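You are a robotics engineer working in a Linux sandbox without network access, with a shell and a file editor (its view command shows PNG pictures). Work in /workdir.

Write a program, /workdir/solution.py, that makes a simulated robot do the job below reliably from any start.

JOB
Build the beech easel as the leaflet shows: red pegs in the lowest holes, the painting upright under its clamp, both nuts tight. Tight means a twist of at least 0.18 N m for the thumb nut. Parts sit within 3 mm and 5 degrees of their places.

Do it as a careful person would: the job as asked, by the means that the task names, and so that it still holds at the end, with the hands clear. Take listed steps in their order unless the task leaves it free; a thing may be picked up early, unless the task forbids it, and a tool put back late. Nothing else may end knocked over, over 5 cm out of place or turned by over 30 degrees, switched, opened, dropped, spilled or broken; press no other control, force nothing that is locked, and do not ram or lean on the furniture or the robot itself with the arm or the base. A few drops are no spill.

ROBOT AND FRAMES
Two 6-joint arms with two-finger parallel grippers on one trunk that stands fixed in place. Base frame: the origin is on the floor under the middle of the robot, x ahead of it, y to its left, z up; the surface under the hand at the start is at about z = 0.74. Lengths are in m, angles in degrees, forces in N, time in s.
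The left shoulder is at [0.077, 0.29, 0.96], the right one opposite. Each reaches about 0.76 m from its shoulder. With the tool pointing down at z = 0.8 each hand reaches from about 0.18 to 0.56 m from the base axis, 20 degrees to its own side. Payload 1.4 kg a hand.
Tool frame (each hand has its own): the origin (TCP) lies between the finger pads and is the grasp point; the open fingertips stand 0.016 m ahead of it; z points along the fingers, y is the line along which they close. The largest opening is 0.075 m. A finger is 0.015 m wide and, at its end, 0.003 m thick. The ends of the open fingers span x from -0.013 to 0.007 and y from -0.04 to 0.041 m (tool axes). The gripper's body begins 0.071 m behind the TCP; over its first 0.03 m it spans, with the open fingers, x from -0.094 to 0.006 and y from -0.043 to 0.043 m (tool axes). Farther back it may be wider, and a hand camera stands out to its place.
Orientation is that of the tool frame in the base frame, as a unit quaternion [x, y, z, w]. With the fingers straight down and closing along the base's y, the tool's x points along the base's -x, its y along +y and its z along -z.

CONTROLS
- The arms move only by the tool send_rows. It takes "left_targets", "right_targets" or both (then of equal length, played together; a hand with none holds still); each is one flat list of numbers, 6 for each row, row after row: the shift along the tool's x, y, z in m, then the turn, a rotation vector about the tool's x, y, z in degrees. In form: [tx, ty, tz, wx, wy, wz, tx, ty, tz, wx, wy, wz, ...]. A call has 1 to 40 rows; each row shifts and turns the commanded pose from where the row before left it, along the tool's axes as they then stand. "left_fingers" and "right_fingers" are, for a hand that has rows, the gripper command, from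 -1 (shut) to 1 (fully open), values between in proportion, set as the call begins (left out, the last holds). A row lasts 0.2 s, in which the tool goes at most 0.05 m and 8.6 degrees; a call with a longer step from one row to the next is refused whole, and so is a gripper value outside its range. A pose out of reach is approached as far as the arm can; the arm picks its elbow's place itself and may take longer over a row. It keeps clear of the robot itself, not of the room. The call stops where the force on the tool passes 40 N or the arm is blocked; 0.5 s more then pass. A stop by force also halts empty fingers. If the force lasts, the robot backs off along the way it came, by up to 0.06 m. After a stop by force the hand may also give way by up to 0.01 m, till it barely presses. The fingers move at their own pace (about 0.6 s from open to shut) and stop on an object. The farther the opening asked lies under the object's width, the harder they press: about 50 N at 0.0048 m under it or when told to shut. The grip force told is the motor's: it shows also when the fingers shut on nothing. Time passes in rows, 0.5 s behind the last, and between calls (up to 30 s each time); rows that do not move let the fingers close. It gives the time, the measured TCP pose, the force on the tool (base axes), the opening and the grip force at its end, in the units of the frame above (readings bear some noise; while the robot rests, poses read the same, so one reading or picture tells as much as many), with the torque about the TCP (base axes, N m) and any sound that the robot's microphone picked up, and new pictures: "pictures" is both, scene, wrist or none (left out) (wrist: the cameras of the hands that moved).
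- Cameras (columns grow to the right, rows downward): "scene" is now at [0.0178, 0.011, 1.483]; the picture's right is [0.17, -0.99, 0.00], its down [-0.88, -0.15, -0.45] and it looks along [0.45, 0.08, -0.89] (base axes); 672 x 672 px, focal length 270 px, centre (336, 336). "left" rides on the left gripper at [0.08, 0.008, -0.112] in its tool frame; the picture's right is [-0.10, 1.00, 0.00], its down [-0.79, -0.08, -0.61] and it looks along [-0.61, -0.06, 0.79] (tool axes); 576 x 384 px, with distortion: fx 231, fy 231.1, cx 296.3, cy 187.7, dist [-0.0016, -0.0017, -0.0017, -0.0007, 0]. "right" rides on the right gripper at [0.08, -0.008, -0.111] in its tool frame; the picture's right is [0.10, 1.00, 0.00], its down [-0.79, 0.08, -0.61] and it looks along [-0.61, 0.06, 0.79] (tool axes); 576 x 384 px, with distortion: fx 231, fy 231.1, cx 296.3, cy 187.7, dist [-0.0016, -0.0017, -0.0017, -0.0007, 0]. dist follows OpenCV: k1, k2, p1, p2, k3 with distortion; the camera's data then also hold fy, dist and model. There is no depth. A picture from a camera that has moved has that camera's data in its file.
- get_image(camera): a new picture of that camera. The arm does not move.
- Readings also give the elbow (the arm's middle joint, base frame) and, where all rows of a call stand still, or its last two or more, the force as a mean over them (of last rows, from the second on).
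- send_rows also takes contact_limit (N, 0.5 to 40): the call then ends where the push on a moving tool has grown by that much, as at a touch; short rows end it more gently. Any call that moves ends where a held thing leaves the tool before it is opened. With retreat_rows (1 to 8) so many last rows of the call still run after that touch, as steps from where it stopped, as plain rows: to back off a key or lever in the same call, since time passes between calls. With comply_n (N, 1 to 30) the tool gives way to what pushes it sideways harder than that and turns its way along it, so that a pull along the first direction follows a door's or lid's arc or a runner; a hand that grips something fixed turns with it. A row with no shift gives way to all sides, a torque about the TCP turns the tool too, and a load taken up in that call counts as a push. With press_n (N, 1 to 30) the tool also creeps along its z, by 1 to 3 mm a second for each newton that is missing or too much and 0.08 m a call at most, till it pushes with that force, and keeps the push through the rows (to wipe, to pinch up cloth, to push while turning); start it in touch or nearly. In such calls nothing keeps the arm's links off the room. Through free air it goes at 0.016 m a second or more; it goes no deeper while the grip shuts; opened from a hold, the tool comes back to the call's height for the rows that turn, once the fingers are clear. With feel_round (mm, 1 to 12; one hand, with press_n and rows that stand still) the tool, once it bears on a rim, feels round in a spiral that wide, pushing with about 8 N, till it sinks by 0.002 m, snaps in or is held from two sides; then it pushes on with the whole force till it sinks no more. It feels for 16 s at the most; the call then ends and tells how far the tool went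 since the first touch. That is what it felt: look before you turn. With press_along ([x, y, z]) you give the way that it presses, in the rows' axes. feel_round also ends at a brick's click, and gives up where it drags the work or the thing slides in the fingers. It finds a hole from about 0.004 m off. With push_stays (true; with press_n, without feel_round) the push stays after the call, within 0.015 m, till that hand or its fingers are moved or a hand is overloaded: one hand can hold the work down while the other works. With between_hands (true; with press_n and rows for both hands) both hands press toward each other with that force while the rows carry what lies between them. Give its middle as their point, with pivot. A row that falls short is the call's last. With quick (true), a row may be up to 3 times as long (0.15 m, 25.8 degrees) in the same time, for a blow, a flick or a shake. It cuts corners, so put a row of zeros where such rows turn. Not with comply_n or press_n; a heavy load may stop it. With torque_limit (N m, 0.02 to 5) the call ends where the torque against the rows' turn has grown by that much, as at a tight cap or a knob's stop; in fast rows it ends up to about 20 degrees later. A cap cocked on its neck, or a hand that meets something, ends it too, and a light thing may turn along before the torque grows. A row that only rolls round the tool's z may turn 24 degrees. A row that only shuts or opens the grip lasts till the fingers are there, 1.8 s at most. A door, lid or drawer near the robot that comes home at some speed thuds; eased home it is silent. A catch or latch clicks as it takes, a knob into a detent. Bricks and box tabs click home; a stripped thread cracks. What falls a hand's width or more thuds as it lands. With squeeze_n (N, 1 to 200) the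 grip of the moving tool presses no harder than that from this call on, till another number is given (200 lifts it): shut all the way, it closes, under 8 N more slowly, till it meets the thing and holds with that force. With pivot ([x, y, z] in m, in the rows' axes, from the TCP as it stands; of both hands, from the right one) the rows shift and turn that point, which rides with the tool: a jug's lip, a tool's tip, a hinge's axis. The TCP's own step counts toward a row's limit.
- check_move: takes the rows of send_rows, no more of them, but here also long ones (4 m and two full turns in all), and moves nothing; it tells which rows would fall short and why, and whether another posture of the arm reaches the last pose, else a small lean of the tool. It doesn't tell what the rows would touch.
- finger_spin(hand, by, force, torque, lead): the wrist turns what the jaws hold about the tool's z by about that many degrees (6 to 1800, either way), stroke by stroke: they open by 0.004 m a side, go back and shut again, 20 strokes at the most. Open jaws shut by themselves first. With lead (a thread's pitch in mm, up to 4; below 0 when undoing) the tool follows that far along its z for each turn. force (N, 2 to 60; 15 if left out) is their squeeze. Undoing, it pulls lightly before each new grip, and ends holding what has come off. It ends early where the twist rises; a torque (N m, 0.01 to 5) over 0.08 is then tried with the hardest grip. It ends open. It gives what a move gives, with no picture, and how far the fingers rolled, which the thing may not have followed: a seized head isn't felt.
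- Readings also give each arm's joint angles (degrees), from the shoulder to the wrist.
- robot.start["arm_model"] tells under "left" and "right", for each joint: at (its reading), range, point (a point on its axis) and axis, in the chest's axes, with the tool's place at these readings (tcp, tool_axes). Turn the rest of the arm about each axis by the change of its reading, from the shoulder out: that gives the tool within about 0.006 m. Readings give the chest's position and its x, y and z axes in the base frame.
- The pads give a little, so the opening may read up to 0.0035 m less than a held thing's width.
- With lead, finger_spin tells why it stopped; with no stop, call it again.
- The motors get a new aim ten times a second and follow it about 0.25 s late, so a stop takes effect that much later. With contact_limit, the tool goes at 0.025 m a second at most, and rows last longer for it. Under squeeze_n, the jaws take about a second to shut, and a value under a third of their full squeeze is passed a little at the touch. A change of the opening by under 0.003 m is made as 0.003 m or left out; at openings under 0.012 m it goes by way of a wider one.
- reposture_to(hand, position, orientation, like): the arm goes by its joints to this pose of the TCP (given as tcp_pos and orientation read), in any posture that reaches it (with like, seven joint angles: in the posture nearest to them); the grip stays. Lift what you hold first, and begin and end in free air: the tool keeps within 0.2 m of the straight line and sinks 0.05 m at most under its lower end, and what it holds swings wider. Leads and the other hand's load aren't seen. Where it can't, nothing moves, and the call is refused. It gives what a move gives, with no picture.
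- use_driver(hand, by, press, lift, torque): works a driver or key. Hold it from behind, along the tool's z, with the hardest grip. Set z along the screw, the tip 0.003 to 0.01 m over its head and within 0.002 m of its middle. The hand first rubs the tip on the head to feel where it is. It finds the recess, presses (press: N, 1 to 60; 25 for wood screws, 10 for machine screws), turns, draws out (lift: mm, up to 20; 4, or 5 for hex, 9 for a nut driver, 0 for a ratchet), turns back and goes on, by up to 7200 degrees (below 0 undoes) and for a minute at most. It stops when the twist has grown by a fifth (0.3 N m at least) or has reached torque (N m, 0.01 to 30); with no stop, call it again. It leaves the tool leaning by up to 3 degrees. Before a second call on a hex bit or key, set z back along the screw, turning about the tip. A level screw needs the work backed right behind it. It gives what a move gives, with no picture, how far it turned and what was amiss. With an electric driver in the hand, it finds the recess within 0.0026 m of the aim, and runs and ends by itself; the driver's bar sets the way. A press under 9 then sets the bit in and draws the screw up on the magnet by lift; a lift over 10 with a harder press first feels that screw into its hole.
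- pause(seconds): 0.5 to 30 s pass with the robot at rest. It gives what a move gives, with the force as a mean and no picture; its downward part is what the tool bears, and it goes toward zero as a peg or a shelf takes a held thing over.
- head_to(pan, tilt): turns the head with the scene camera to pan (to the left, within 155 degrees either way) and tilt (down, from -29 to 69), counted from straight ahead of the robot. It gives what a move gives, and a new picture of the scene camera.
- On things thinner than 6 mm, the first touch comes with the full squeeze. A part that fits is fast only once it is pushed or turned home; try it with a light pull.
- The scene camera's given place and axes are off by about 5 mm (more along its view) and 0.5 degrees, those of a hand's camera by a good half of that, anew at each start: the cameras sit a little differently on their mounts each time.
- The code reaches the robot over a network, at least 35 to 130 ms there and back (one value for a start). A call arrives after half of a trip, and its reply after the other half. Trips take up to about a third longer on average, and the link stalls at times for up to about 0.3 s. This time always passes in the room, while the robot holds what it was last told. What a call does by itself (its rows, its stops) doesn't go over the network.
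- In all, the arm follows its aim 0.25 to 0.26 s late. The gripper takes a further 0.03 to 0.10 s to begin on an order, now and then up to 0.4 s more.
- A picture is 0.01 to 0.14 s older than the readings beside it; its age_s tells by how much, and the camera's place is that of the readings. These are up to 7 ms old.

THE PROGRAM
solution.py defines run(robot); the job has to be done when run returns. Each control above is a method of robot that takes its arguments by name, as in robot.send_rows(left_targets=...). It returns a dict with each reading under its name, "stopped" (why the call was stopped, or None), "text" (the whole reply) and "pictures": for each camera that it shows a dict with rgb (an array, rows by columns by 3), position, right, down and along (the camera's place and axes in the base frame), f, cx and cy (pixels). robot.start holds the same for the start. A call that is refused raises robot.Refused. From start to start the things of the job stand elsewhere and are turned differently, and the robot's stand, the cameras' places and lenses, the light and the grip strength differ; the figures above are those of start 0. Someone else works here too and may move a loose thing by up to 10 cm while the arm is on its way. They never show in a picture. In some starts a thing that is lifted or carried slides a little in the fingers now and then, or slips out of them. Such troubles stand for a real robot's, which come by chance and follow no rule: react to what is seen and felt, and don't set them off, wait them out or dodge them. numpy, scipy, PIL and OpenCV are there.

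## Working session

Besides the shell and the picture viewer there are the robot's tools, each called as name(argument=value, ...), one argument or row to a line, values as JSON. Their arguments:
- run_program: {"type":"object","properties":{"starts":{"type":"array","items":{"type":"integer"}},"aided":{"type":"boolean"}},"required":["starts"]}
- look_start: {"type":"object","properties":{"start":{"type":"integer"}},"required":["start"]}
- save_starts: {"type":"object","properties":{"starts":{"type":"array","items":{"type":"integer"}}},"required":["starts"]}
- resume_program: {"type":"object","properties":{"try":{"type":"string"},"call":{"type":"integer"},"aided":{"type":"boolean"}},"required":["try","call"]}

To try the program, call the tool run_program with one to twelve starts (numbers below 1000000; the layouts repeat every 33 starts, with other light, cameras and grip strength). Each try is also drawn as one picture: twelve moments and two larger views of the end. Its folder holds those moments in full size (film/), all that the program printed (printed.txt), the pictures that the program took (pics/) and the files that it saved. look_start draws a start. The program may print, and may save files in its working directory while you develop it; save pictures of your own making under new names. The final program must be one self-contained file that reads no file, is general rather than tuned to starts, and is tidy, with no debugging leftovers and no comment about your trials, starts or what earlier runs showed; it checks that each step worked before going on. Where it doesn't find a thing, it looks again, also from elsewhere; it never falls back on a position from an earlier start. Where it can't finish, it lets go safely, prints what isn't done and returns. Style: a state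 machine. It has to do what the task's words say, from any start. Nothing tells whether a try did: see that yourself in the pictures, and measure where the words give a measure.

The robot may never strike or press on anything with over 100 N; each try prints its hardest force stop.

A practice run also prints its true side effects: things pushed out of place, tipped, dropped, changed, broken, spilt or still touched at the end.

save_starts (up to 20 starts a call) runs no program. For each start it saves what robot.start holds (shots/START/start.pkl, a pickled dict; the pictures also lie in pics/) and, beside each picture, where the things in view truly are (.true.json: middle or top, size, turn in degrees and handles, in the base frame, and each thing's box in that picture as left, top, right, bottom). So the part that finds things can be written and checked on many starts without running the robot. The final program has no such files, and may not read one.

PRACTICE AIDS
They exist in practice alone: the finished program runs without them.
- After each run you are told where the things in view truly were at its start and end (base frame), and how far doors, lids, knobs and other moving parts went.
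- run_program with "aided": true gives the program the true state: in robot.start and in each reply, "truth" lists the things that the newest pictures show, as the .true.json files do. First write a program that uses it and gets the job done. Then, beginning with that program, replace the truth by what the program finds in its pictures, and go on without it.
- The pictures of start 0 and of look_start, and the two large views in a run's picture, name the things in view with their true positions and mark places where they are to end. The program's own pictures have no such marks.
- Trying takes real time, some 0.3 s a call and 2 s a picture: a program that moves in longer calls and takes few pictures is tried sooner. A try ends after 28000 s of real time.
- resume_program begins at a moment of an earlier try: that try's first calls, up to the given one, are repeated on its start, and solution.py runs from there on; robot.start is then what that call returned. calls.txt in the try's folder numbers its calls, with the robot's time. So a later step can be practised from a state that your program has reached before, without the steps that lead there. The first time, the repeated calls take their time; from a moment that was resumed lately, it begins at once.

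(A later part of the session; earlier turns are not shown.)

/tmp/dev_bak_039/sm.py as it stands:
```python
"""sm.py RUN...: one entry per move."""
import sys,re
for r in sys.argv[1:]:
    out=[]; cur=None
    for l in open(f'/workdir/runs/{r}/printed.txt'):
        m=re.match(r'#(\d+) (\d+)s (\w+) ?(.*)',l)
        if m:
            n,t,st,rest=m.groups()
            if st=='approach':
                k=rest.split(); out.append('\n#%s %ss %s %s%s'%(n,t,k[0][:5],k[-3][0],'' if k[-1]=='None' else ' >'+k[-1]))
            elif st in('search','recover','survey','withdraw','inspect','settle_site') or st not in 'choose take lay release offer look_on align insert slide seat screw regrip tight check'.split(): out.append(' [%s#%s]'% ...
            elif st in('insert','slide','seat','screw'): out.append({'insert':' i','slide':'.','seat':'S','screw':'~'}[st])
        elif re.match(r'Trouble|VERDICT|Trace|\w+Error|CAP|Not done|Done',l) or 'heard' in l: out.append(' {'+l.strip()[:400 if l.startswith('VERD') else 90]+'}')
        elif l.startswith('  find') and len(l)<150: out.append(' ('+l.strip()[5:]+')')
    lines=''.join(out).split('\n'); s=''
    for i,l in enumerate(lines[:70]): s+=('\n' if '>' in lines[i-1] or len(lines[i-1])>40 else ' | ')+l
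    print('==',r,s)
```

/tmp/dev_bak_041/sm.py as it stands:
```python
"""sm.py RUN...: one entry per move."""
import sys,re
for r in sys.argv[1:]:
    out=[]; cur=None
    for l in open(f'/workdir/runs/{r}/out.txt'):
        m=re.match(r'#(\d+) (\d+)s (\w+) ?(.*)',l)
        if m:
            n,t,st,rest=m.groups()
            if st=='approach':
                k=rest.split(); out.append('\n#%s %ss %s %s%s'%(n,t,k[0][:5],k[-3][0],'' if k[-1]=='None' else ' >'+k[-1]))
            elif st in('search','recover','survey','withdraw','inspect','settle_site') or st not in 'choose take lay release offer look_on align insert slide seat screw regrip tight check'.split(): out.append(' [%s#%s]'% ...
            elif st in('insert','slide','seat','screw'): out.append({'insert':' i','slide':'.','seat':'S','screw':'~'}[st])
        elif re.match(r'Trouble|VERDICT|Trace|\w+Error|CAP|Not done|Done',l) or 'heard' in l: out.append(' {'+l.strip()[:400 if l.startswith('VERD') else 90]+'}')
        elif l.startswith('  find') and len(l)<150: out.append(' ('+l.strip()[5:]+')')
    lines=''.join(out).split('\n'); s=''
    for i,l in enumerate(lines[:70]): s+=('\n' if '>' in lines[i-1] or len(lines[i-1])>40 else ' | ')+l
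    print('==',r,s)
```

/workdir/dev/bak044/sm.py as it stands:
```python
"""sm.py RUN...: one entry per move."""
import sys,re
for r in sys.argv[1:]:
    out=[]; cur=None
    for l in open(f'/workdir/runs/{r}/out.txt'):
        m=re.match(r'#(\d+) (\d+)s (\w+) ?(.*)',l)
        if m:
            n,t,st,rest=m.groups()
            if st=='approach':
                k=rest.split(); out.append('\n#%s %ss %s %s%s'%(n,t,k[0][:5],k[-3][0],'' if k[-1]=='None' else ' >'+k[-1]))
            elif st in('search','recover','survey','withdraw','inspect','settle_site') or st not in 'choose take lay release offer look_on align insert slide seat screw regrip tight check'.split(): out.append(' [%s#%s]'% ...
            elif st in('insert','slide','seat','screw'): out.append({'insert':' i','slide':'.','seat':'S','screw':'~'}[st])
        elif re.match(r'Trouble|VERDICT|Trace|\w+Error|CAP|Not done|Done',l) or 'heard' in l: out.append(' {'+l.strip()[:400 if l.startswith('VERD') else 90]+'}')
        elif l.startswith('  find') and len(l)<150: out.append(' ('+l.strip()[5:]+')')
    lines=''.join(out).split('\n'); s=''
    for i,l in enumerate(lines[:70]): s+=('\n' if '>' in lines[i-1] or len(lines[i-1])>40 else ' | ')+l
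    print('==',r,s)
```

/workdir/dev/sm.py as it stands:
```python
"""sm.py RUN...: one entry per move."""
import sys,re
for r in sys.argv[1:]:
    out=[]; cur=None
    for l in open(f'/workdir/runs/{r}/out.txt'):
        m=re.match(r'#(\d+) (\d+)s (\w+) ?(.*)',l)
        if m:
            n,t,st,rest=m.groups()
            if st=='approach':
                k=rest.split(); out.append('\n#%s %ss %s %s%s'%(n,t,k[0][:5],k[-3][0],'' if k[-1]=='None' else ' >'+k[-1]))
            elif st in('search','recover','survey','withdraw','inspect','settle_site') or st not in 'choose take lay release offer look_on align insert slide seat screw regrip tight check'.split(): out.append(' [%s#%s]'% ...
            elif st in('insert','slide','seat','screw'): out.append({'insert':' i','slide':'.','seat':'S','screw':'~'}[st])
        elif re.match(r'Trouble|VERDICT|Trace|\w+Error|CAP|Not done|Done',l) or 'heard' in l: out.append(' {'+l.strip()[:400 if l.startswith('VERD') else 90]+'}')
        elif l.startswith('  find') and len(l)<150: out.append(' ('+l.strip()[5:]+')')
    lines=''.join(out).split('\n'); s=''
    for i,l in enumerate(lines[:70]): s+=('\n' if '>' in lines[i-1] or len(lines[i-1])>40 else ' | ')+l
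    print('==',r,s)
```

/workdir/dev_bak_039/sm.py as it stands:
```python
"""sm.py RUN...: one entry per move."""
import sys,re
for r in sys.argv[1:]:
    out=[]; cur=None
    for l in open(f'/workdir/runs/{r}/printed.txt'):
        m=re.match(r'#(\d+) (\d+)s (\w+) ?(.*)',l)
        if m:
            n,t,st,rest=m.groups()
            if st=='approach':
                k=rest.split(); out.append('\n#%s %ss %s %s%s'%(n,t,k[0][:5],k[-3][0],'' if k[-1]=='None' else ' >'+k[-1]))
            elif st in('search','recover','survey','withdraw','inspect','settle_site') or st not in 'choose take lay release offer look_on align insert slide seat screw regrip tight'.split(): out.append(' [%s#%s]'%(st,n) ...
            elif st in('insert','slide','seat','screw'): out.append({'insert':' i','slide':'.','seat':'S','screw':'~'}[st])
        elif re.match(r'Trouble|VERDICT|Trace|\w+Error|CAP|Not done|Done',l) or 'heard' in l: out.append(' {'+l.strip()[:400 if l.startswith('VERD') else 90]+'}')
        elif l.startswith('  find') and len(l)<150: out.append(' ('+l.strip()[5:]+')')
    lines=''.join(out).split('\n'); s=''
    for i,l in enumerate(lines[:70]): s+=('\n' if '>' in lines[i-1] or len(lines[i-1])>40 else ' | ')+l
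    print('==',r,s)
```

View /tmp/a.png

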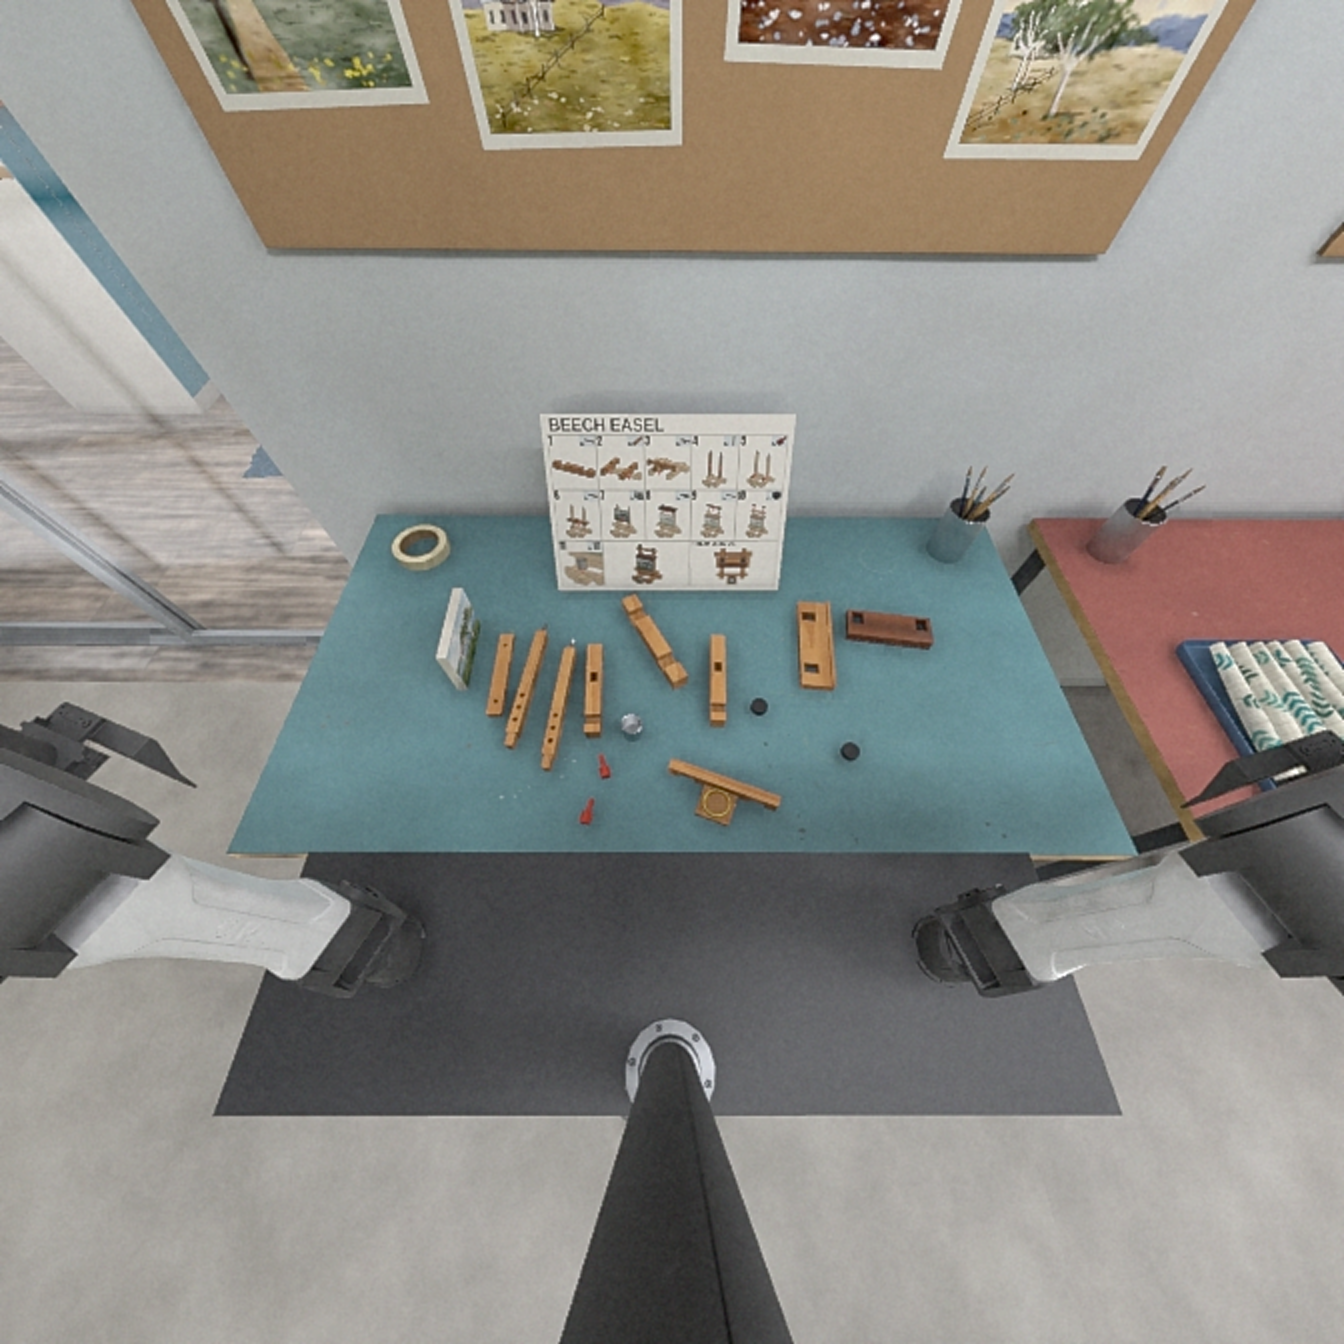

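```bash
cd /workdir; sed -n 440,500p runs/046_start3/out.txt | cut -c1-190
```

```text
#467 1193s choose 
#468 1198s approach peg right seat 1
  look#470 peg:0.59 pain:0.30 head:0.35 err [-3.7 -7.   0.1] sill [ 7.  9. -0.]
  look#471 peg:0.36 pain:0.31 err [-3.9 -7.   0.1] sill [ 7.  9. -0.]
#471 1216s take peg right seat 1
  settle 3.8 1.1 [ 0.3  0.8 -0.   0.3  0.7 -0.1]
  look#475 peg:0.65 pain:0.25 head:0.21 err [-4.3 -6.6  0.2] sill [ 7.  9. -0.]
#475 1224s offer peg right seat 1
  look#477 upri:0.30 peg:0.51 pain:0.24 head:0.32 err [ 1.   2.8 -2.1] sill [ 8.  9. -0.]
#477 1237s look_on peg right seat 1
  eye2#479 peg:0.77 err [ 2.8  0.8 -0.1] sill [ 7.  9. -0.]
#479 1251s align peg right seat 1
  look#481 peg:0.18 pain:0.27 head:0.33 err [ 0.9  2.  -0.7] sill [ 7.  9. -0.]
  eye2#482 peg:0.76 err [ 1.3  1.5 -0.2] sill [ 7.  9. -0.]
#482 1256s insert peg right seat 1
   #484 r0 0 -24 -3.3 / -24 0 0  at 0.5 -23.8 -3.4 / -24 0.5 -2.1  F 1 0 -1
  look#485 peg:0.16 pain:0.26 err [ 1.1  0.8 -0.3] sill [ 8.  9. -0.]
  eye2#486 peg:0.77 err [ 1.3  0.7 -0.1] sill [ 8.  9. -0.]
   #487 r0 0 -24 -3.3 / -24 0 0  at -0.3 -24.5 -3.2 / -23.2 -0.4 -1.5  F 1 1 1
   #489 r0 0 -19 -3.3 / -24 0 0  at -1.4 -19.7 -2.7 / -22.1 -1.2 -0.6  F -0 -1 0
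   #490 r0 0 -17.3 -1 / -24 0 0  at -0.7 -19.7 -2.3 / -21.7 -1.3 -0.5  F 0 -1 0
   #491 r0 0 -16.3 1.2 / -24 0 0  at -0.6 -18 -0.9 / -24.2 -1.8 -0.4  F -3 -1 0
   #492 r0 0 -14.5 1.2 / -13.2 0 0  at 0.5 -14.6 -0.2 / -13.3 -0.1 0  F 2 0 1
   #493 r0 0 -11.5 0.5 / -2.4 0 0  at 0.7 -11.1 -0.7 / -2.3 0.1 -0.2  F -1 -0 -0
  look#494 peg:0.56 head:0.36 err [ 0.3 -0.1  0.2] sill [ 9.  7. -0.]
  eye2#495 peg:0.41 err [0.7 0.2 0.1] sill [ 8.  9. -0.]
   #495 r0 SEEN h=10.5  at 0.4 -10.4 -0.9 / -2.2 -0.2 -0.6  F -3 0 -1
#495 1282s slide peg right seat 1
#495 1282s seat peg right seat 1
  look#496 peg:0.54 pain:0.22 head:0.38 err [ 1.1 -0.6 -0.3] sill [ 8. 10. -0.]
  eye2#497  err [ 1.3 -0.4 -0.4] sill [ 8. 10. -0.]
   #497 r0 SEEN h=2.2  at 0.2 -2.2 0.5 / -0.2 -0.5 -0.1  F -0 -1 0
  look#498 peg:0.62 pain:0.28 err [ 1.9  0.7 -0.4] sill [ 8.  8. -0.]
  eye2#499  err [ 1.7  0.4 -0.4] sill [ 7.  9. -0.]
   #499 r0 SEEN h=1.4  at 0.4 -1.4 0.5 / 0.4 -0.9 -2.4  F -3 -1 -1
#499 1292s release peg right seat 1
  look#502 upri:0.32 peg:0.66 pain:0.28 head:0.38 err [-1.7  7.8  0.1] sill [ 7.  9. -0.]
#502 1299s check peg right seat 1
  eye2#503 peg:0.48 err [-0.2  2.5  1.5] sill [ 7.  9. -0.]
#503 1299s retake peg right seat 1
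  settle 5.4 21.8 21.8 21.7 [ 1.8 21.4  0.2 -1.6  0.2  2.8]
  settle 9.2 4.7 4.4 4.5 4.3 [ 0.9  3.8  1.6 -0.5  0.1  1. ]
Trouble: the peg is not rightly between the fingers.
#512 1324s recover peg right seat 1
#517 1338s search 
  look#519  
  find scene peg:LOST clam:0.97@[ 0.46 -0.44] up[0 0 1]
  find scene peg:LOST
  look#520  
  find right peg:LOST
  look#521 peg:0.36 
  find right peg:LOST
  look#522 peg:0.39 
  find right peg:LOST
  look#523  
  find right peg:LOST
  look#524  
  find right peg:0.95@[ 0.51 -0.24] up[0 0 1]
#524 1379s choose 
#524 1379s approach peg right seat None
  look#525 peg:0.04 
```

```bash
cd /workdir/dev; cat world.py; sed -n 1,90p belief.py
```

```text
# ---------------------------------------------------------------- the world as believed

CELL = 0.0025
MAP = np.stack(np.broadcast_arrays(np.arange(0.1, 1.0, CELL)[:, None], np.arange(-0.8, 0.8, CELL), TABLE_Z), -1)


def read_pose(reply, hand):
    return at(reply[hand + '_tcp_pos'], Rotation.from_quat(reply[hand + '_orientation']).as_matrix())


def read_angles(reply, hand):
    """The six joint readings, with their rounding evened out by the read pose."""
    q = np.array(reply[hand + '_joint angles'])[[0, 1, 3, 4, 5, 6]]
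    T, J = fk(hand, q), joint_twists(hand, q)
    J = np.vstack([T[:3, :3].T @ (J[:3] + np.cross(J[3:].T, T[:3, 3]).T), T[:3, :3].T @ J[3:]])
    weight = np.repeat([3.5, 0.9], 3)
    wanted = np.r_[twist(T, read_pose(reply, hand)) * weight, np.zeros(6)]
    return q + np.degrees(np.linalg.lstsq(np.vstack([J * weight[:, None], np.eye(6)]), wanted, rcond=None)[0])


class Part(Frame):
    """One part: loose on the table, in a hand or built in, once it has been found."""

    def __init__(self, belief, kind):
        super().__init__(belief)
        self.kind, self.found, self.seat, self.moves, self.upset = kind, False, None, 0, False

    def lay(self, T, doubt):
        self.found, self.seat = True, None
        self.fix(None, T, doubt, apply(T, self.kind.shape.middle))

    def middle(self):
        return apply(self.pose(), self.kind.shape.middle)

    def play(self):
        """How far the part may be shifted unnoticed: in the fingers, on the table or in its seat."""
        if isinstance(self.parent, Tool):
            return spread((3, self.kind.give, 3), (self.kind.give, 5, self.kind.give))
        return spread(1.5, 2) if self.parent else on_table(5, 0 if self.kind.round else 3)

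    def loose(self):
        return self.found and self.seat is None and self.parent is None

    def overturned(self):
        return (self.kind.spins[:, :3, :3] @ upward_axis(self.pose()) @ upward_axis(self.kind.rest)).max() < 0.9

    def lose(self):
        """Notes that the part has got away, and may have tumbled."""
        self.lay(self.pose(), on_table(20, 20))
        self.found, self.upset = False, True


class World:
    def __init__(self, start):
        self.belief = Belief()
        self.tools = {hand: Tool(self.belief, hand, read_angles(start, hand)) for hand in HANDS}
        self.opening = {hand: start[hand + '_opening'] for hand in HANDS}
        self.cameras = {'scene': Frame(self.belief)}
        for hand in HANDS:
            mount = inv(read_pose(start, hand)) @ Picture(start['pictures'][hand]).read_pose
            self.cameras[hand] = Frame(self.belief).fix(self.tools[hand], mount, spread(2.2, 0.3))
        self.parts = [Part(self.belief, kind) for kind in KINDS.values() for _ in kind.seats]
        self.sill = self.parts[0]
        self.furniture, self.support = Obstacles(), {}
        self.table = np.minimum(0.15 - np.abs(MAP[..., 0] - 0.48), 0.45 - np.abs(MAP[..., 1]))

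    def table_room(self, points):
        """How far points lie within the edges of the table's free top."""
        cells = np.clip(np.rint((points - MAP[0, 0])[..., :2] / CELL), 0, np.subtract(self.table.shape, 1)).astype(int)
        return self.table[cells[..., 0], cells[..., 1]]

    def read(self, reply):
        for hand in HANDS:
            self.tools[hand].moved(read_angles(reply, hand))
            self.opening[hand] = reply[hand + '_opening']

    def aim_head(self, picture):
        self.cameras['scene'].fix(None, picture.read_pose, spread(5, 0.5))

    def jolt(self, drift):
        """Notes that the easel has been dragged by about so much, and that its joints may have given."""
        drift = drift * [1, 1, 0]
        self.sill.nominal, self.sill.pivot = at(drift) @ self.sill.nominal, self.sill.pivot + drift
        self.sill.stir(on_table(2, 1.2))
        for part in self.parts[1:]:
            if part.seat is not None:
                self.belief.fade(part.slots, 0.7, 0.7 * part.kind.play)

    def swivel(self, point, degrees):
        """Notes that the easel may have turned by about so much round an upright axis through a point."""
        turn = np.zeros(len(self.belief.mean))
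        turn[self.sill.slots] = np.r_[np.cross(UP, self.sill.pose()[:3, 3] - point), UP] * math.radians(degrees)
        self.belief.covariance = self.belief.covariance + np.outer(turn, turn)
        self.jolt(np.zeros(3))

    def free(self, part):
        """Whether a part lies by itself, so that someone may have moved it."""
        return part.loose() or part is self.sill and part.parent is None and all(p.seat is None for p in self.parts[1:])

    def held(self, hand):
        return next((part for part in self.parts if part.found and part.parent is self.tools[hand]), None)

    def scenery(self):
        things = [(TABLE, shift(z=TABLE_Z), None)]
        things += [(part.kind.shape, part.pose(), part) for part in self.parts if part.found]
        for hand, tool in self.tools.items():
            T, pad = tool.pose(), shift(y=self.opening[hand] / 2)
            things += [(FINGER, T @ pad, tool), (FINGER, T @ MIRROR @ pad, tool), (PALM, T, None)]
        return things

    def fit(self, picture, camera, chosen, loosened=()):
        """Fits the chosen frames, allowing that some (frame, times its play) have been shifted."""
        covariance = self.belief.covariance
        for frame, scale in loosened:
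            frame.stir(scale * frame.play())
        fit = Fit(picture, self.cameras[camera], self.scenery, chosen)
        self.belief.covariance = covariance
        return fit

    def look(self, picture, camera):
        """Learns from a picture; gives, for each part in view, the share of its edges that were found."""
        chosen = [part for part in self.parts if part.found]
        fit, loosened = self.fit(picture, camera, chosen), []
        if camera in HANDS and fit.total() < 0.65 * sum(fit.seen.values()):
            other = self.fit(picture, camera, chosen, [(self.tools[camera], 1)])
            if other.total() > 1.2 * fit.total() + 3:
                fit, loosened = other, [(self.tools[camera], 1)]
        edge_on = [part for part in chosen if part.kind.name == 'painting' and part.parent is self.cameras[camera].parent is not None]
        for part, scale in itertools.product([part for part in chosen if part not in edge_on], (1, 3.5)):
            watched = scale == 1 and (part.parent and part.seat is None or part is self.sill)
            if fit.seen[part] > 8 and fit.support[part] < (0.93 if watched else 0.5 if scale == 1 or not part.loose() else 0):
                other = self.fit(picture, camera, chosen, loosened + [(part, scale)])
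                gain = other.total() - fit.total() - 0.5 * max(other.surprise() - fit.surprise(), 0)
                if gain > 2 + 0.04 * scale * fit.seen[part] and other.support[part] > 0.4:
                    fit, loosened = other, loosened + [(part, scale)]
        support = {part: fit.support[part] for part in chosen if fit.seen[part] > 8}
        if min(support.values(), default=1) < 0.25:
            fit = self.fit(picture, camera, [part for part in chosen if support.get(part, 1) >= 0.25], loosened)
        fit.accept()
        self.support = support
        return support

# ---------------------------------------------------------------- what is known, and how well
# One Kalman filter holds the errors of the joint readings, the cameras' mounts and the parts' poses.

def spread(shift_mm, turn_degrees):
    return np.r_[np.ones(3) * shift_mm * MM, np.radians(np.ones(3) * turn_degrees)]


def on_table(shift_mm, turn_degrees):
    return spread((shift_mm, shift_mm, 0.05), (0.05, 0.05, turn_degrees))


class Belief:
    def __init__(self):
        self.mean, self.covariance = np.zeros(0), np.zeros((0, 0))

    def grow(self, n):
        self.mean, self.covariance = np.pad(self.mean, (0, n)), np.pad(self.covariance, (0, n))
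        return np.arange(len(self.mean) - n, len(self.mean))

    def fade(self, slots, keep, noise):
        """Keeps a share of what is known of some numbers and adds noise to them."""
        scale = np.ones(len(self.mean))
        scale[slots] = keep
        self.mean = self.mean * scale
        self.covariance = self.covariance * np.outer(scale, scale)
        self.covariance[slots, slots] += np.square(noise)

    def root(self):
        values, vectors = np.linalg.eigh(self.covariance)
        return vectors * np.sqrt(np.maximum(values, 0))


class Frame:
    """A pose within a parent frame (or in the base frame), uncertain by a twist about a pivot."""

    def __init__(self, belief):
        self.belief, self.slots = belief, belief.grow(6)
        self.parent, self.nominal, self.pivot, self.spread = None, SAME, np.zeros(3), np.zeros(6)

    def fix(self, parent, nominal, doubt, pivot=None):
        self.parent, self.nominal, self.spread = parent, nominal, doubt
        self.pivot = nominal[:3, 3] if pivot is None else pivot
        self.belief.fade(self.slots, 0, doubt)
        return self

    def stir(self, doubt):
        self.belief.fade(self.slots, 1, doubt)

    def local(self):
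        return about(self.pivot, twisted(self.belief.mean[self.slots])) @ self.nominal

    def pose(self):
        return self.parent.pose() @ self.local() if self.parent else self.local()

    def jacobian(self):
        """How each number of the state moves this frame, as twists about the base's origin."""
        J = self.parent.jacobian() if self.parent else np.zeros((6, len(self.belief.mean)))
        T = self.parent.pose() if self.parent else SAME
        axes, pivot = T[:3, :3], apply(T, self.pivot + self.belief.mean[self.slots[:3]])
        J[:, self.slots] = np.block([[axes, np.cross(pivot, axes.T).T], [np.zeros((3, 3)), axes]])
        return J


class Tool:
    """A hand's true frame: its joint readings are off by a steady part and by one that changes as it moves."""
    STEADY = np.radians([1.7, 1.8, 1.8, 1.8, 1.8, 1.8])
    CHANGING = np.radians([0.25, 0.25, 0.3, 0.35, 0.35, 0.4])

    def __init__(self, belief, hand, readings):
        self.belief, self.hand, self.readings = belief, hand, readings
        self.steady, self.changing = belief.grow(6), belief.grow(6)
        belief.fade(self.steady, 0, self.STEADY)
        belief.fade(self.changing, 0, self.CHANGING)

    def moved(self, readings):
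        keep = math.exp(-max(norm(readings - self.readings) - 0.1, 0) / 25)
        self.belief.fade(self.changing, keep, self.CHANGING * math.sqrt(1 - keep * keep))
        self.readings = readings

    def play(self):
        return 0.6 * self.STEADY

    def stir(self, doubt):
        self.belief.fade(self.steady, 1, doubt)

    def offset(self):
        return np.degrees(self.belief.mean[self.steady] + self.belief.mean[self.changing])

    def angles(self):
```

```bash
cd /workdir; grep -n "Trouble" runs/046_start16/out.txt; python3 dev/sm.py 046_start16 | tail -22 | cut -c1-200
```

```text
31:Trouble: the right arm stopped: stopped in row 5 (right hand): the held thing left the tool; the commanded pose is now the measured one.
741:Trouble: the right arm stopped: stopped in row 2 (right hand): the held thing left the tool; the commanded pose is now the measured one.
812:Trouble: the nut does not run down.
== 046_start16 
 [survey#0] (scene foot:0.98@[0.45 0.02] up[0 0 1] upri:0.94@[0.4  0.14] up[ 0 -1  0] peg:0.95@[0.22 0.15] up[0 0 1] nut:LOST) (scene nut:LOST) [search#5] (left nut:LOST) (right nut:0.87@[ 0.19 -0.08]
#10 51s dippe r | #21 115s ledge r {Trouble: the right arm stopped: stopped in row 5 (right hand): the held thing left the too} [recover#30] [search#32] (scene ledg:0.98@[ 0.31 -0.23] up[0 0 1])
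#34 145s ledge r | #45 177s cup r | #58 217s sill r >0
#72 264s foot l | #84 303s foot r >0 i i.S
#130 404s foot r | #143 436s foot r >1 i i i.S
#199 554s dippe r >0 i i i.S [drag#253]
#263 682s uprig l | #276 727s uprig r >1 i.S
#308 822s uprig l | #320 859s uprig r >0 i.S
#352 958s peg l | #365 999s peg r >1 i.S
#397 1101s peg l | #408 1131s peg l >0 i.S
#444 1235s ledge r >0 i i.........S
#497 1361s paint l | #509 1399s paint r >0 i.S
#545 1505s clamp r | #558 1537s clamp r >0 i i...S
#595 1639s head l | #607 1674s head r >0 i.S [tend#632] [poke#638] [tend#645] [poke#648] [tend#654] [poke#657] [tend#665] [poke#668] [tend#675] [poke#678] [tend#684] [poke#687]
#694 1941s nut r >0 i~ {#718 heard: thud}~ {Trouble: the right arm stopped: stopped in row 2 (right hand): the held thing left the too} [recover#721] [search#724] (scene nut:0.96@[0.59 0.21] up[0 1 0]
#727 2058s nut l | #728 2069s nut l [search#743] (scene nut:0.95@[0.39 0.1 ] up[0 0 1])
#745 2123s nut r >0
#747 2143s nut r >0 i~~ [retake#796]~ {Trouble: the nut does not run down.} [recover#804] [let_go#806] {#808 heard: thud} [tend#809] [poke#814] [tend#822] [poke#825] [tend#833] [poke#836] [tend#844] [
#873 2503s nut r (right nut:LOST) [search#876] (scene nut:0.98@[ 0.3  -0.28] up[0 0 1])
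#879 2544s nut r >1 i~~~~~~~~~~~~~~~~~~~
#1064 3014s cup r >0 i.S [tend#1088] [poke#1093] [tend#1102] [poke#1105] [tend#1114] [poke#1117] [tend#1124] [poke#1127] [finish#1136] [report#1138] {Not done: peg (may not be pushed home).} {VERDICT 
```

```bash
cd /workdir; grep -n "Trouble" runs/046_start2/out.txt runs/046_start7/out.txt runs/046_start6/out.txt runs/046_start9/out.txt; python3 dev/sm.py 046_start2 | tail -22 | cut -c1-200
```

```text
runs/046_start2/out.txt:24:Trouble: the right arm stopped: stopped in row 5 (right hand): the held thing left the tool; the commanded pose is now the measured one.
runs/046_start2/out.txt:656:Trouble: the right arm stopped: stopped in row 5 (right hand): the held thing left the tool; the commanded pose is now the measured one.
runs/046_start2/out.txt:720:Trouble: the fingers do not get round the head rail.
runs/046_start2/out.txt:936:Trouble: the nut does not run down.
runs/046_start2/out.txt:947:Trouble: the nut does not run down.
runs/046_start2/out.txt:1037:Trouble: the nut is not to be seen.
runs/046_start2/out.txt:1075:Trouble: the nut is not to be seen.
runs/046_start7/out.txt:52:Trouble: the right arm stopped: stopped in row 5 (right hand): the held thing left the tool; the commanded pose is now the measured one.
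runs/046_start7/out.txt:939:Trouble: the nut does not run down.
runs/046_start7/out.txt:1175:Trouble: no free way for the right arm.
runs/046_start9/out.txt:1167:Trouble: the right arm stopped: stopped in row 5 (right hand): the held thing left the tool; the commanded pose is now the measured one.
== 046_start2 
 [survey#0] (scene foot:0.95@[0.55 0.06] up[0 0 1] upri:0.93@[0.61 0.13] up[ 0 -1  0] peg:0.97@[0.4  0.09] up[0 0 1] nut:0.98@[ 0.4  -0.37] up[0 0 1]) [settle_site#5]
#5 12s foot r | #17 76s dippe r {Trouble: the right arm stopped: stopped in row 5 (right hand): the held thing left the too} [recover#23] [search#25] (scene dipp:0.96@[ 0.43 -0.11] up[0 0 1])
#28 105s dippe r | #40 145s ledge r | #53 181s clamp r | #66 218s nut r | #78 253s cup r | #89 285s sill r [rake#91] [search#96] (scene sill:0.97@[ 0.6  -0.11] up[0 0 1])
#99 322s foot l | #112 369s dippe r | #126 418s sill l | #140 464s sill r >0
#152 492s foot r >0 i i i.S
#206 600s foot r >1 i i i.S
#260 722s dippe r >0 i i i.S [drag#317]
#325 846s uprig l | #338 889s uprig r >0 i.S
#369 982s uprig l | #382 1019s uprig r >1 i [withdraw#409] i [withdraw#425] i [withdraw#443] i.S
#469 1215s peg r >0 i.S
#505 1326s peg r >1 i.S
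#542 1451s ledge r >0 i i.........S
#603 1590s paint l | #615 1630s paint r >0 i.S
#646 1713s clamp l | #660 1761s clamp r >0 {Trouble: the right arm stopped: stopped in row 5 (right hand): the held thing left the too} [recover#669] [search#671] (scene clam:0.97@[0.41 0.12] up[0 0 1
#674 1800s clamp r >0 i i...S
#711 1906s head l | #720 1931s head l {Trouble: the fingers do not get round the head rail.} [recover#728] [search#731]
#733 1959s head l | #746 2005s head r >0 i.S [tend#772] [poke#778] [tend#785] [poke#788]
#794 2160s nut r >0 i~~~~~~~~~~~~~~~~~~~~~ [retake#1000]~ {Trouble: the nut does not run down.} [recover#1009] [let_go#1011] [retake#1014]~ {Trouble: the nut does not run down.} [recover#1023] [put_do
```

```bash
cd /workdir; sed -n 812,990p runs/046_start2/out.txt | grep -v -E "^#.*(regrip|screw)" | sed -e 's/ pain:0\.[0-9]*//' | cut -c1-130 | awk 'NR<25 || NR>70'
```

```text
   turn #825 h=4.4 turned 185 late 0 T 0.04 F [-4.3, -2.9, 1.3]
  look#828 nut:0.68 err [ 1.6  1.2 -0.2] sill [ 9.  5. -0.]
  eye2#829 upri:0.35 head:0.31 nut:0.20 err [ 1.   0.8 -0.3] sill [11.  5. -0.]
  settle 2.8 1.6 1.0 [-0.4  0.1  0.8  0.1 -0.3 -0.1]
   turn #833 h=4.7 turned 289 late 0 T 0.04 F [-4.5, -1.7, 2.0]
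  look#836 nut:0.68 err [-0.6  0.7 -0.3] sill [12.  5. -0.]
  eye2#837 head:0.28 nut:0.19 err [-0.4  1.  -0.1] sill [11.  5. -0.]
  settle 7.1 0.6 [ 0.2 -0.   0.3 -0.4  0.2  0. ]
   turn #840 h=4.7 turned 393 late 0 T 0.06 F [-3.3, -1.4, 2.2]
  look#843 nut:0.71 err [ 3.3 -0.2  1. ] sill [ 8.  6. -0.]
  eye2#844 head:0.32 nut:0.28 err [ 2.8 -1.2  1.1] sill [10.  5. -0.]
  settle 2.5 2.9 1.3 [-0.9 -0.2  0.6 -0.4 -0.5 -0.2]
   turn #848 h=4.6 turned 496 late 0 T 0.05 F [-4.3, -2.1, 2.5]
  look#851 nut:0.72 err [ 1.3 -0.2  0.4] sill [11.  5. -0.]
  eye2#852 upri:0.37 head:0.26 nut:0.27 err [ 1.3 -0.2  0.8] sill [10.  5. -0.]
  settle 3.0 1.1 [-0.5  0.2  0.9 -0.1 -0.3 -0.1]
   turn #855 h=5.2 turned 600 late 0 T 0.06 F [-5.0, -1.6, 1.1]
  look#858 nut:0.72 err [ 0.1 -0.7  0.4] sill [11.  4. -0.]
  eye2#859 head:0.23 nut:0.26 err [ 0.5 -0.4  0.6] sill [11.  4. -0.]
  settle 7.9 1.6 [ 1.   0.1  1.1 -0.4  0.2  0.1]
   turn #862 h=4.6 turned 704 late 0 T 0.06 F [-3.9, -2.6, 1.8]
  look#865 nut:0.68 err [ 4.6 -1.3  0.5] sill [ 8.  6. -0.]
  eye2#866 upri:0.31 head:0.29 nut:0.26 err [ 3.5 -1.   0.3] sill [10.  5. -0.]
  settle 2.3 1.5 1.0 [-0.4  0.   0.9  0.  -0.2 -0.2]
  look#983 nut:0.66 err [-0.1 -0.2 -0. ] sill [11.  5. -1.]
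  eye2#984 head:0.16 nut:0.20 err [0.2 0.2 0.1] sill [10.  5. -1.]
  settle 6.4 1.2 [ 1.   0.1  0.6 -0.3 -0.  -0.2]
   turn #995 h=-0.7 turned 2199 late 1 T 0.26 F [-2.3, -2.8, 15.6]
   turn #996 h=-1.1 turned 2199 late 1 T 0.44 F [-1.3, -2.7, 23.1]
#996 2615s tight nut right seat 0
#996 2615s release nut right seat 0
  look#999 upri:0.37 nut:0.65 err [0.2 0.6 0.5] sill [ 9.  5. -1.]
#999 2620s check nut right seat 0
  eye2#1000 head:0.26 nut:0.32 err [0.3 0.4 0.7] sill [10.  5. -1.]
#1000 2620s retake nut right seat 0
  settle 6.9 7.4 7.4 7.2 [ 1.3 -7.  -0.2  0.7  0.6 -0.1]
  settle 1.4 [-0.6  0.4  1.2 -0.3  0.1  0.2]
  look#1006 nut:0.61 err [ 1.   0.2 -0.2] sill [10.  5. -1.]
  eye2#1007 head:0.21 nut:0.33 err [-0.4  0.3  1.3] sill [10.  5. -1.]
Trouble: the nut does not run down.
#1009 2637s recover nut right seat 0
#1011 2646s let_go nut right seat 0
#1011 2646s release nut right seat 0
  look#1014 ledg:0.18 nut:0.65 err [-1.   0.3  1.3] sill [10.  5. -1.]
#1014 2650s check nut right seat 0
#1014 2650s retake nut right seat 0
  settle 6.2 4.0 3.5 3.5 [ 0.6 -3.4 -0.5  0.2  0.4 -0.1]
  settle 3.0 1.0 [-0.1 -1.   0.2 -0.1  0.1  0.1]
  look#1021 nut:0.64 err [ 2.7 -1.  -2.2] sill [12.  5. -1.]
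Trouble: the nut does not run down.
#1023 2667s recover nut right seat 0
#1024 2667s put_down nut right seat 0
  look#1025 upri:0.30 nut:0.65 err [ 0.3 -1.6 -2.7] sill [17.  5. -0.]
#1025 2669s lay nut right seat None
  #1026 heard: thud
  look#1026 nut:0.25 err [148.2  14.9  -6. ] sill [-143.   97.   -0.]
#1027 2682s release nut right seat None
  look#1030 nut:0.26 
#1030 2686s choose 
#1030 2686s tend nut right seat None
  look#1032 sill:0.02 foot:0.07 dipp:0.01 upri:0.08 peg:0.44 ledg:0.04 clam:0.05 err [195.9 136.   42. ] sill [-168.   71.   -0.]
#1033 2703s poke peg right seat 1
  look#1034 sill:0.02 foot:0.01 dipp:0.05 upri:0.00 ledg:0.10 clam:0.05 err [162.5 163.3  42. ] sill [-175.   67.   -0.]
   poke #1038 tip [ 1.  -6.6 -0.2] out -2.9 F [-1.  0.  0.]
  look#1040 sill:0.01 foot:0.01 dipp:0.11 upri:0.12 peg:0.06 ledg:0.11 clam:0.08 err [145.9 171.9  42. ] sill [-178.   65.   -0.]
   poke #1040 tip [-1.4  3.8  0.3] out -1.1 F [-0. -1. -1.]
  look#1042 sill:0.02 foot:0.01 dipp:0.08 upri:0.18 peg:0.02 ledg:0.10 clam:0.11 err [145.9 171.9  42. ] sill [-178.   65.   -0.]
#1042 2742s choose 
#1042 2742s tend peg right seat 1
  look#1044 sill:0.01 foot:0.01 dipp:0.07 upri:0.11 peg:0.00 ledg:0.09 clam:0.07 head:0.14 err [145.9 171.9  42. ] sill [-178.   6
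#1045 2767s poke peg right seat 1
  look#1046 sill:0.01 foot:0.00 dipp:0.09 upri:0.19 peg:0.01 ledg:0.09 clam:0.10 err [145.9 171.9  42. ] sill [-178.   65.   -0.]
   poke #1048 tip [-0.1 -4.4  0.4] out -1.1 F [-1. -0. -0.]
  look#1050 sill:0.01 foot:0.00 dipp:0.11 upri:0.14 ledg:0.09 clam:0.07 err [145.9 171.9  42. ] sill [-178.   65.   -0.]
   poke #1050 tip [-4.1  4.2 -0.4] out -0.7 F [-1. -1. -1.]
  look#1052 sill:0.00 foot:0.01 dipp:0.07 upri:0.15 peg:0.09 ledg:0.09 clam:0.08 err [145.9 171.9  42. ] sill [-178.   65.   -0.]
#1052 2801s choose 
#1052 2801s tend peg right seat 1
  look#1054 sill:0.02 foot:0.03 dipp:0.08 upri:0.05 peg:0.07 ledg:0.06 clam:0.09 err [145.9 171.9  42. ] sill [-178.   67.   -0.]
#1055 2826s poke peg right seat 1
  look#1056 sill:0.01 foot:0.01 dipp:0.09 upri:0.15 peg:0.02 ledg:0.09 clam:0.08 err [145.9 171.9  42. ] sill [-178.   67.   -0.]
   poke #1057 tip [-0.1 -5.1  0.2] out -0.7 F [ 1. -0.  1.]
  look#1059 sill:0.01 foot:0.00 dipp:0.11 upri:0.11 ledg:0.14 clam:0.02 err [145.9 171.9  42. ] sill [-178.   67.   -0.]
   poke #1059 tip [-6.6  7.8 -0.9] out -0.5 F [-0. -1. -1.]
  look#1061 sill:0.02 foot:0.01 dipp:0.09 upri:0.16 peg:0.00 ledg:0.09 clam:0.09 err [145.9 171.9  42. ] sill [-178.   67.   -0.]
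#1061 2860s choose 
#1061 2860s tend peg right seat 1
  look#1063 sill:0.03 foot:0.02 foot:0.00 dipp:0.04 upri:0.09 peg:0.01 ledg:0.17 clam:0.08 head:0.03 err [ 33.9 171.9  42. ] sill 
#1064 2890s poke peg right seat 0
  look#1065 sill:0.01 foot:0.01 dipp:0.06 upri:0.04 peg:0.13 ledg:0.21 clam:0.09 head:0.08 err [ 33.9 171.9  42. ] sill [-178.   6
   poke #1067 tip [ 0.3 -6.  -0.6] out -0.3 F [-0.  0. -0.]
  look#1069 sill:0.02 foot:0.00 foot:0.17 dipp:0.05 upri:0.05 peg:0.14 ledg:0.17 clam:0.09 head:0.06 err [ 33.9 171.9  42. ] sill 
   poke #1069 tip [-0.   4.5  3.6] out -0.2 F [-0.  1.  1.]
```

```bash
cd /workdir; sed -n 758,822p runs/046_start16/out.txt | sed -e 's/ pain:0\.[0-9]*//' | cut -c1-140
```

```text
#740 2109s release nut left seat None
#743 2114s search nut left seat None
  eye2#745 upri:0.24 
  find scene nut:0.95@[0.39 0.1 ] up[0 0 1]
#745 2123s choose 
#745 2123s approach nut right seat 0
  look#747 nut:0.52 err [ 2.8  5.3 -0.5] sill [-12.  -7.   0.]
#747 2143s choose 
#747 2143s approach nut right seat 0
  look#748 nut:0.73 err [-0.9  3.7 -0.5] sill [-12.  -7.   0.]
  look#749 nut:0.80 err [-1.   3.7 -0.5] sill [-12.  -7.   0.]
#749 2156s take nut right seat 0
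  settle 4.2 0.9 [-0.4 -0.   0.  -0.4  0.7  0.2]
  look#753 nut:0.69 err [-3.1  5.3  1.9] sill [-12.  -7.   0.]
#753 2164s offer nut right seat 0
  look#754 nut:0.72 err [-1.   0.3 -1. ] sill [-12.  -7.   0.]
#754 2169s look_on nut right seat 0
  eye2#755 upri:0.40 nut:0.24 err [-1.5  0.7 -1.6] sill [-12.  -7.   0.]
#755 2181s align nut right seat 0
  look#757 nut:0.72 err [-1.   1.3 -1.9] sill [-12.  -7.   0.]
  eye2#758 nut:0.16 err [-0.4  0.3 -1.8] sill [-12.  -7.   0.]
#758 2185s insert nut right seat 0
   #761 r0 0 0 12.2 / 0 0 0  at 0.1 0.7 13 / -1.6 1.3 -1.3  F 1 2 1
  look#762 upri:0.05 nut:0.75 err [-1.5  0.6 -2. ] sill [-12.  -7.   0.]
  eye2#763 nut:0.11 err [-1.5  0.6 -2. ] sill [-12.  -7.   0.]
   #764 r0 0 0 12.2 / 0 0 0  at -0.4 0.2 13.5 / -1.6 -0.2 0  F -0 -2 -1
   #765 r0 0 0 4 / 0 0 0  at -0.3 1.2 2.9 / -3.3 0.5 0  F -0 1 -1
  look#766 nut:0.75 err [-1.6  1.3 -1.7] sill [-12.  -7.   0.]
  eye2#767 nut:0.15 err [-1.5  1.1 -1.7] sill [-12.  -7.   0.]
   #767 r0 SEEN h=3.4  at -13.2 -0.2 3.4 / -3.2 0.4 -0.1  F -1 0 -0
#767 2204s screw nut right seat 0
   turn #769 h=-1.1 turned 170 late 0 T 0.02 F [4.1, 0.8, 3.5]
#769 2214s regrip nut right seat 0
  look#772 nut:0.13 err [ 0.1 -7.8 -2.6] sill [-14.  -8.   0.]
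  eye2#773 nut:0.10 err [ 0.2 -7.9 -2.6] sill [-12.  -7.   0.]
  settle 3.4 1.1 [ 0.6 -0.3 -0.2 -0.2  0.8  0.1]
#774 2228s screw nut right seat 0
   turn #788 h=-2.3 turned 370 late 1 T 0.17 F [4.4, 0.9, 15.3]
   turn #789 h=-2.5 turned 370 late 1 T 0.19 F [3.2, 1.0, 14.9]
   turn #790 h=-3.4 turned 370 late 1 T 0.29 F [2.0, 1.2, 18.5]
   turn #791 h=-5.9 turned 370 late 1 T 0.28 F [2.1, 0.5, 20.9]
   turn #792 h=-6.7 turned 370 late 1 T 0.35 F [1.6, 0.4, 24.5]
#792 2251s tight nut right seat 0
#792 2251s release nut right seat 0
  look#795 upri:0.21 nut:0.05 err [-15.9  -0.8  -2.7] sill [-13.  -7.   0.]
#795 2255s check nut right seat 0
  eye2#796 nut:0.09 err [-16.   -0.7  -2.7] sill [-12.  -6.   0.]
#796 2255s retake nut right seat 0
  settle 7.6 0.5 [-0.2 -0.1  0.4 -0.1  0.1  0.1]
  settle 1.8 1.2 [ 0.6 -0.4  0.7  0.   0.7  0.1]
  look#801 upri:0.39 head:0.37 nut:0.02 err [-10.7  11.   -1.5] sill [-11.  -6.   0.]
  eye2#802 head:0.34 nut:0.18 err [-10.6  11.   -2.4] sill [-12.  -6.   0.]
#802 2269s screw nut right seat 0
   turn #804 h=0.7 turned 370 late 0 T 0.06 F [1.9, -0.6, 3.3]
Trouble: the nut does not run down.
#804 2279s recover nut right seat 0
#806 2288s let_go nut right seat 0
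#806 2288s release nut right seat 0
  #808 heard: thud
  look#809 upri:0.07 nut:0.13 err [-20.6  69.6 209.1] sill [-14.  -5.   0.]
#809 2292s check nut right seat 0
#809 2292s choose 
#809 2292s tend nut right seat 0
  look#813 peg:0.38 err [-1.5 -1.9 -0.1] sill [-15.  -5.   0.]
#814 2328s poke peg right seat 1
```

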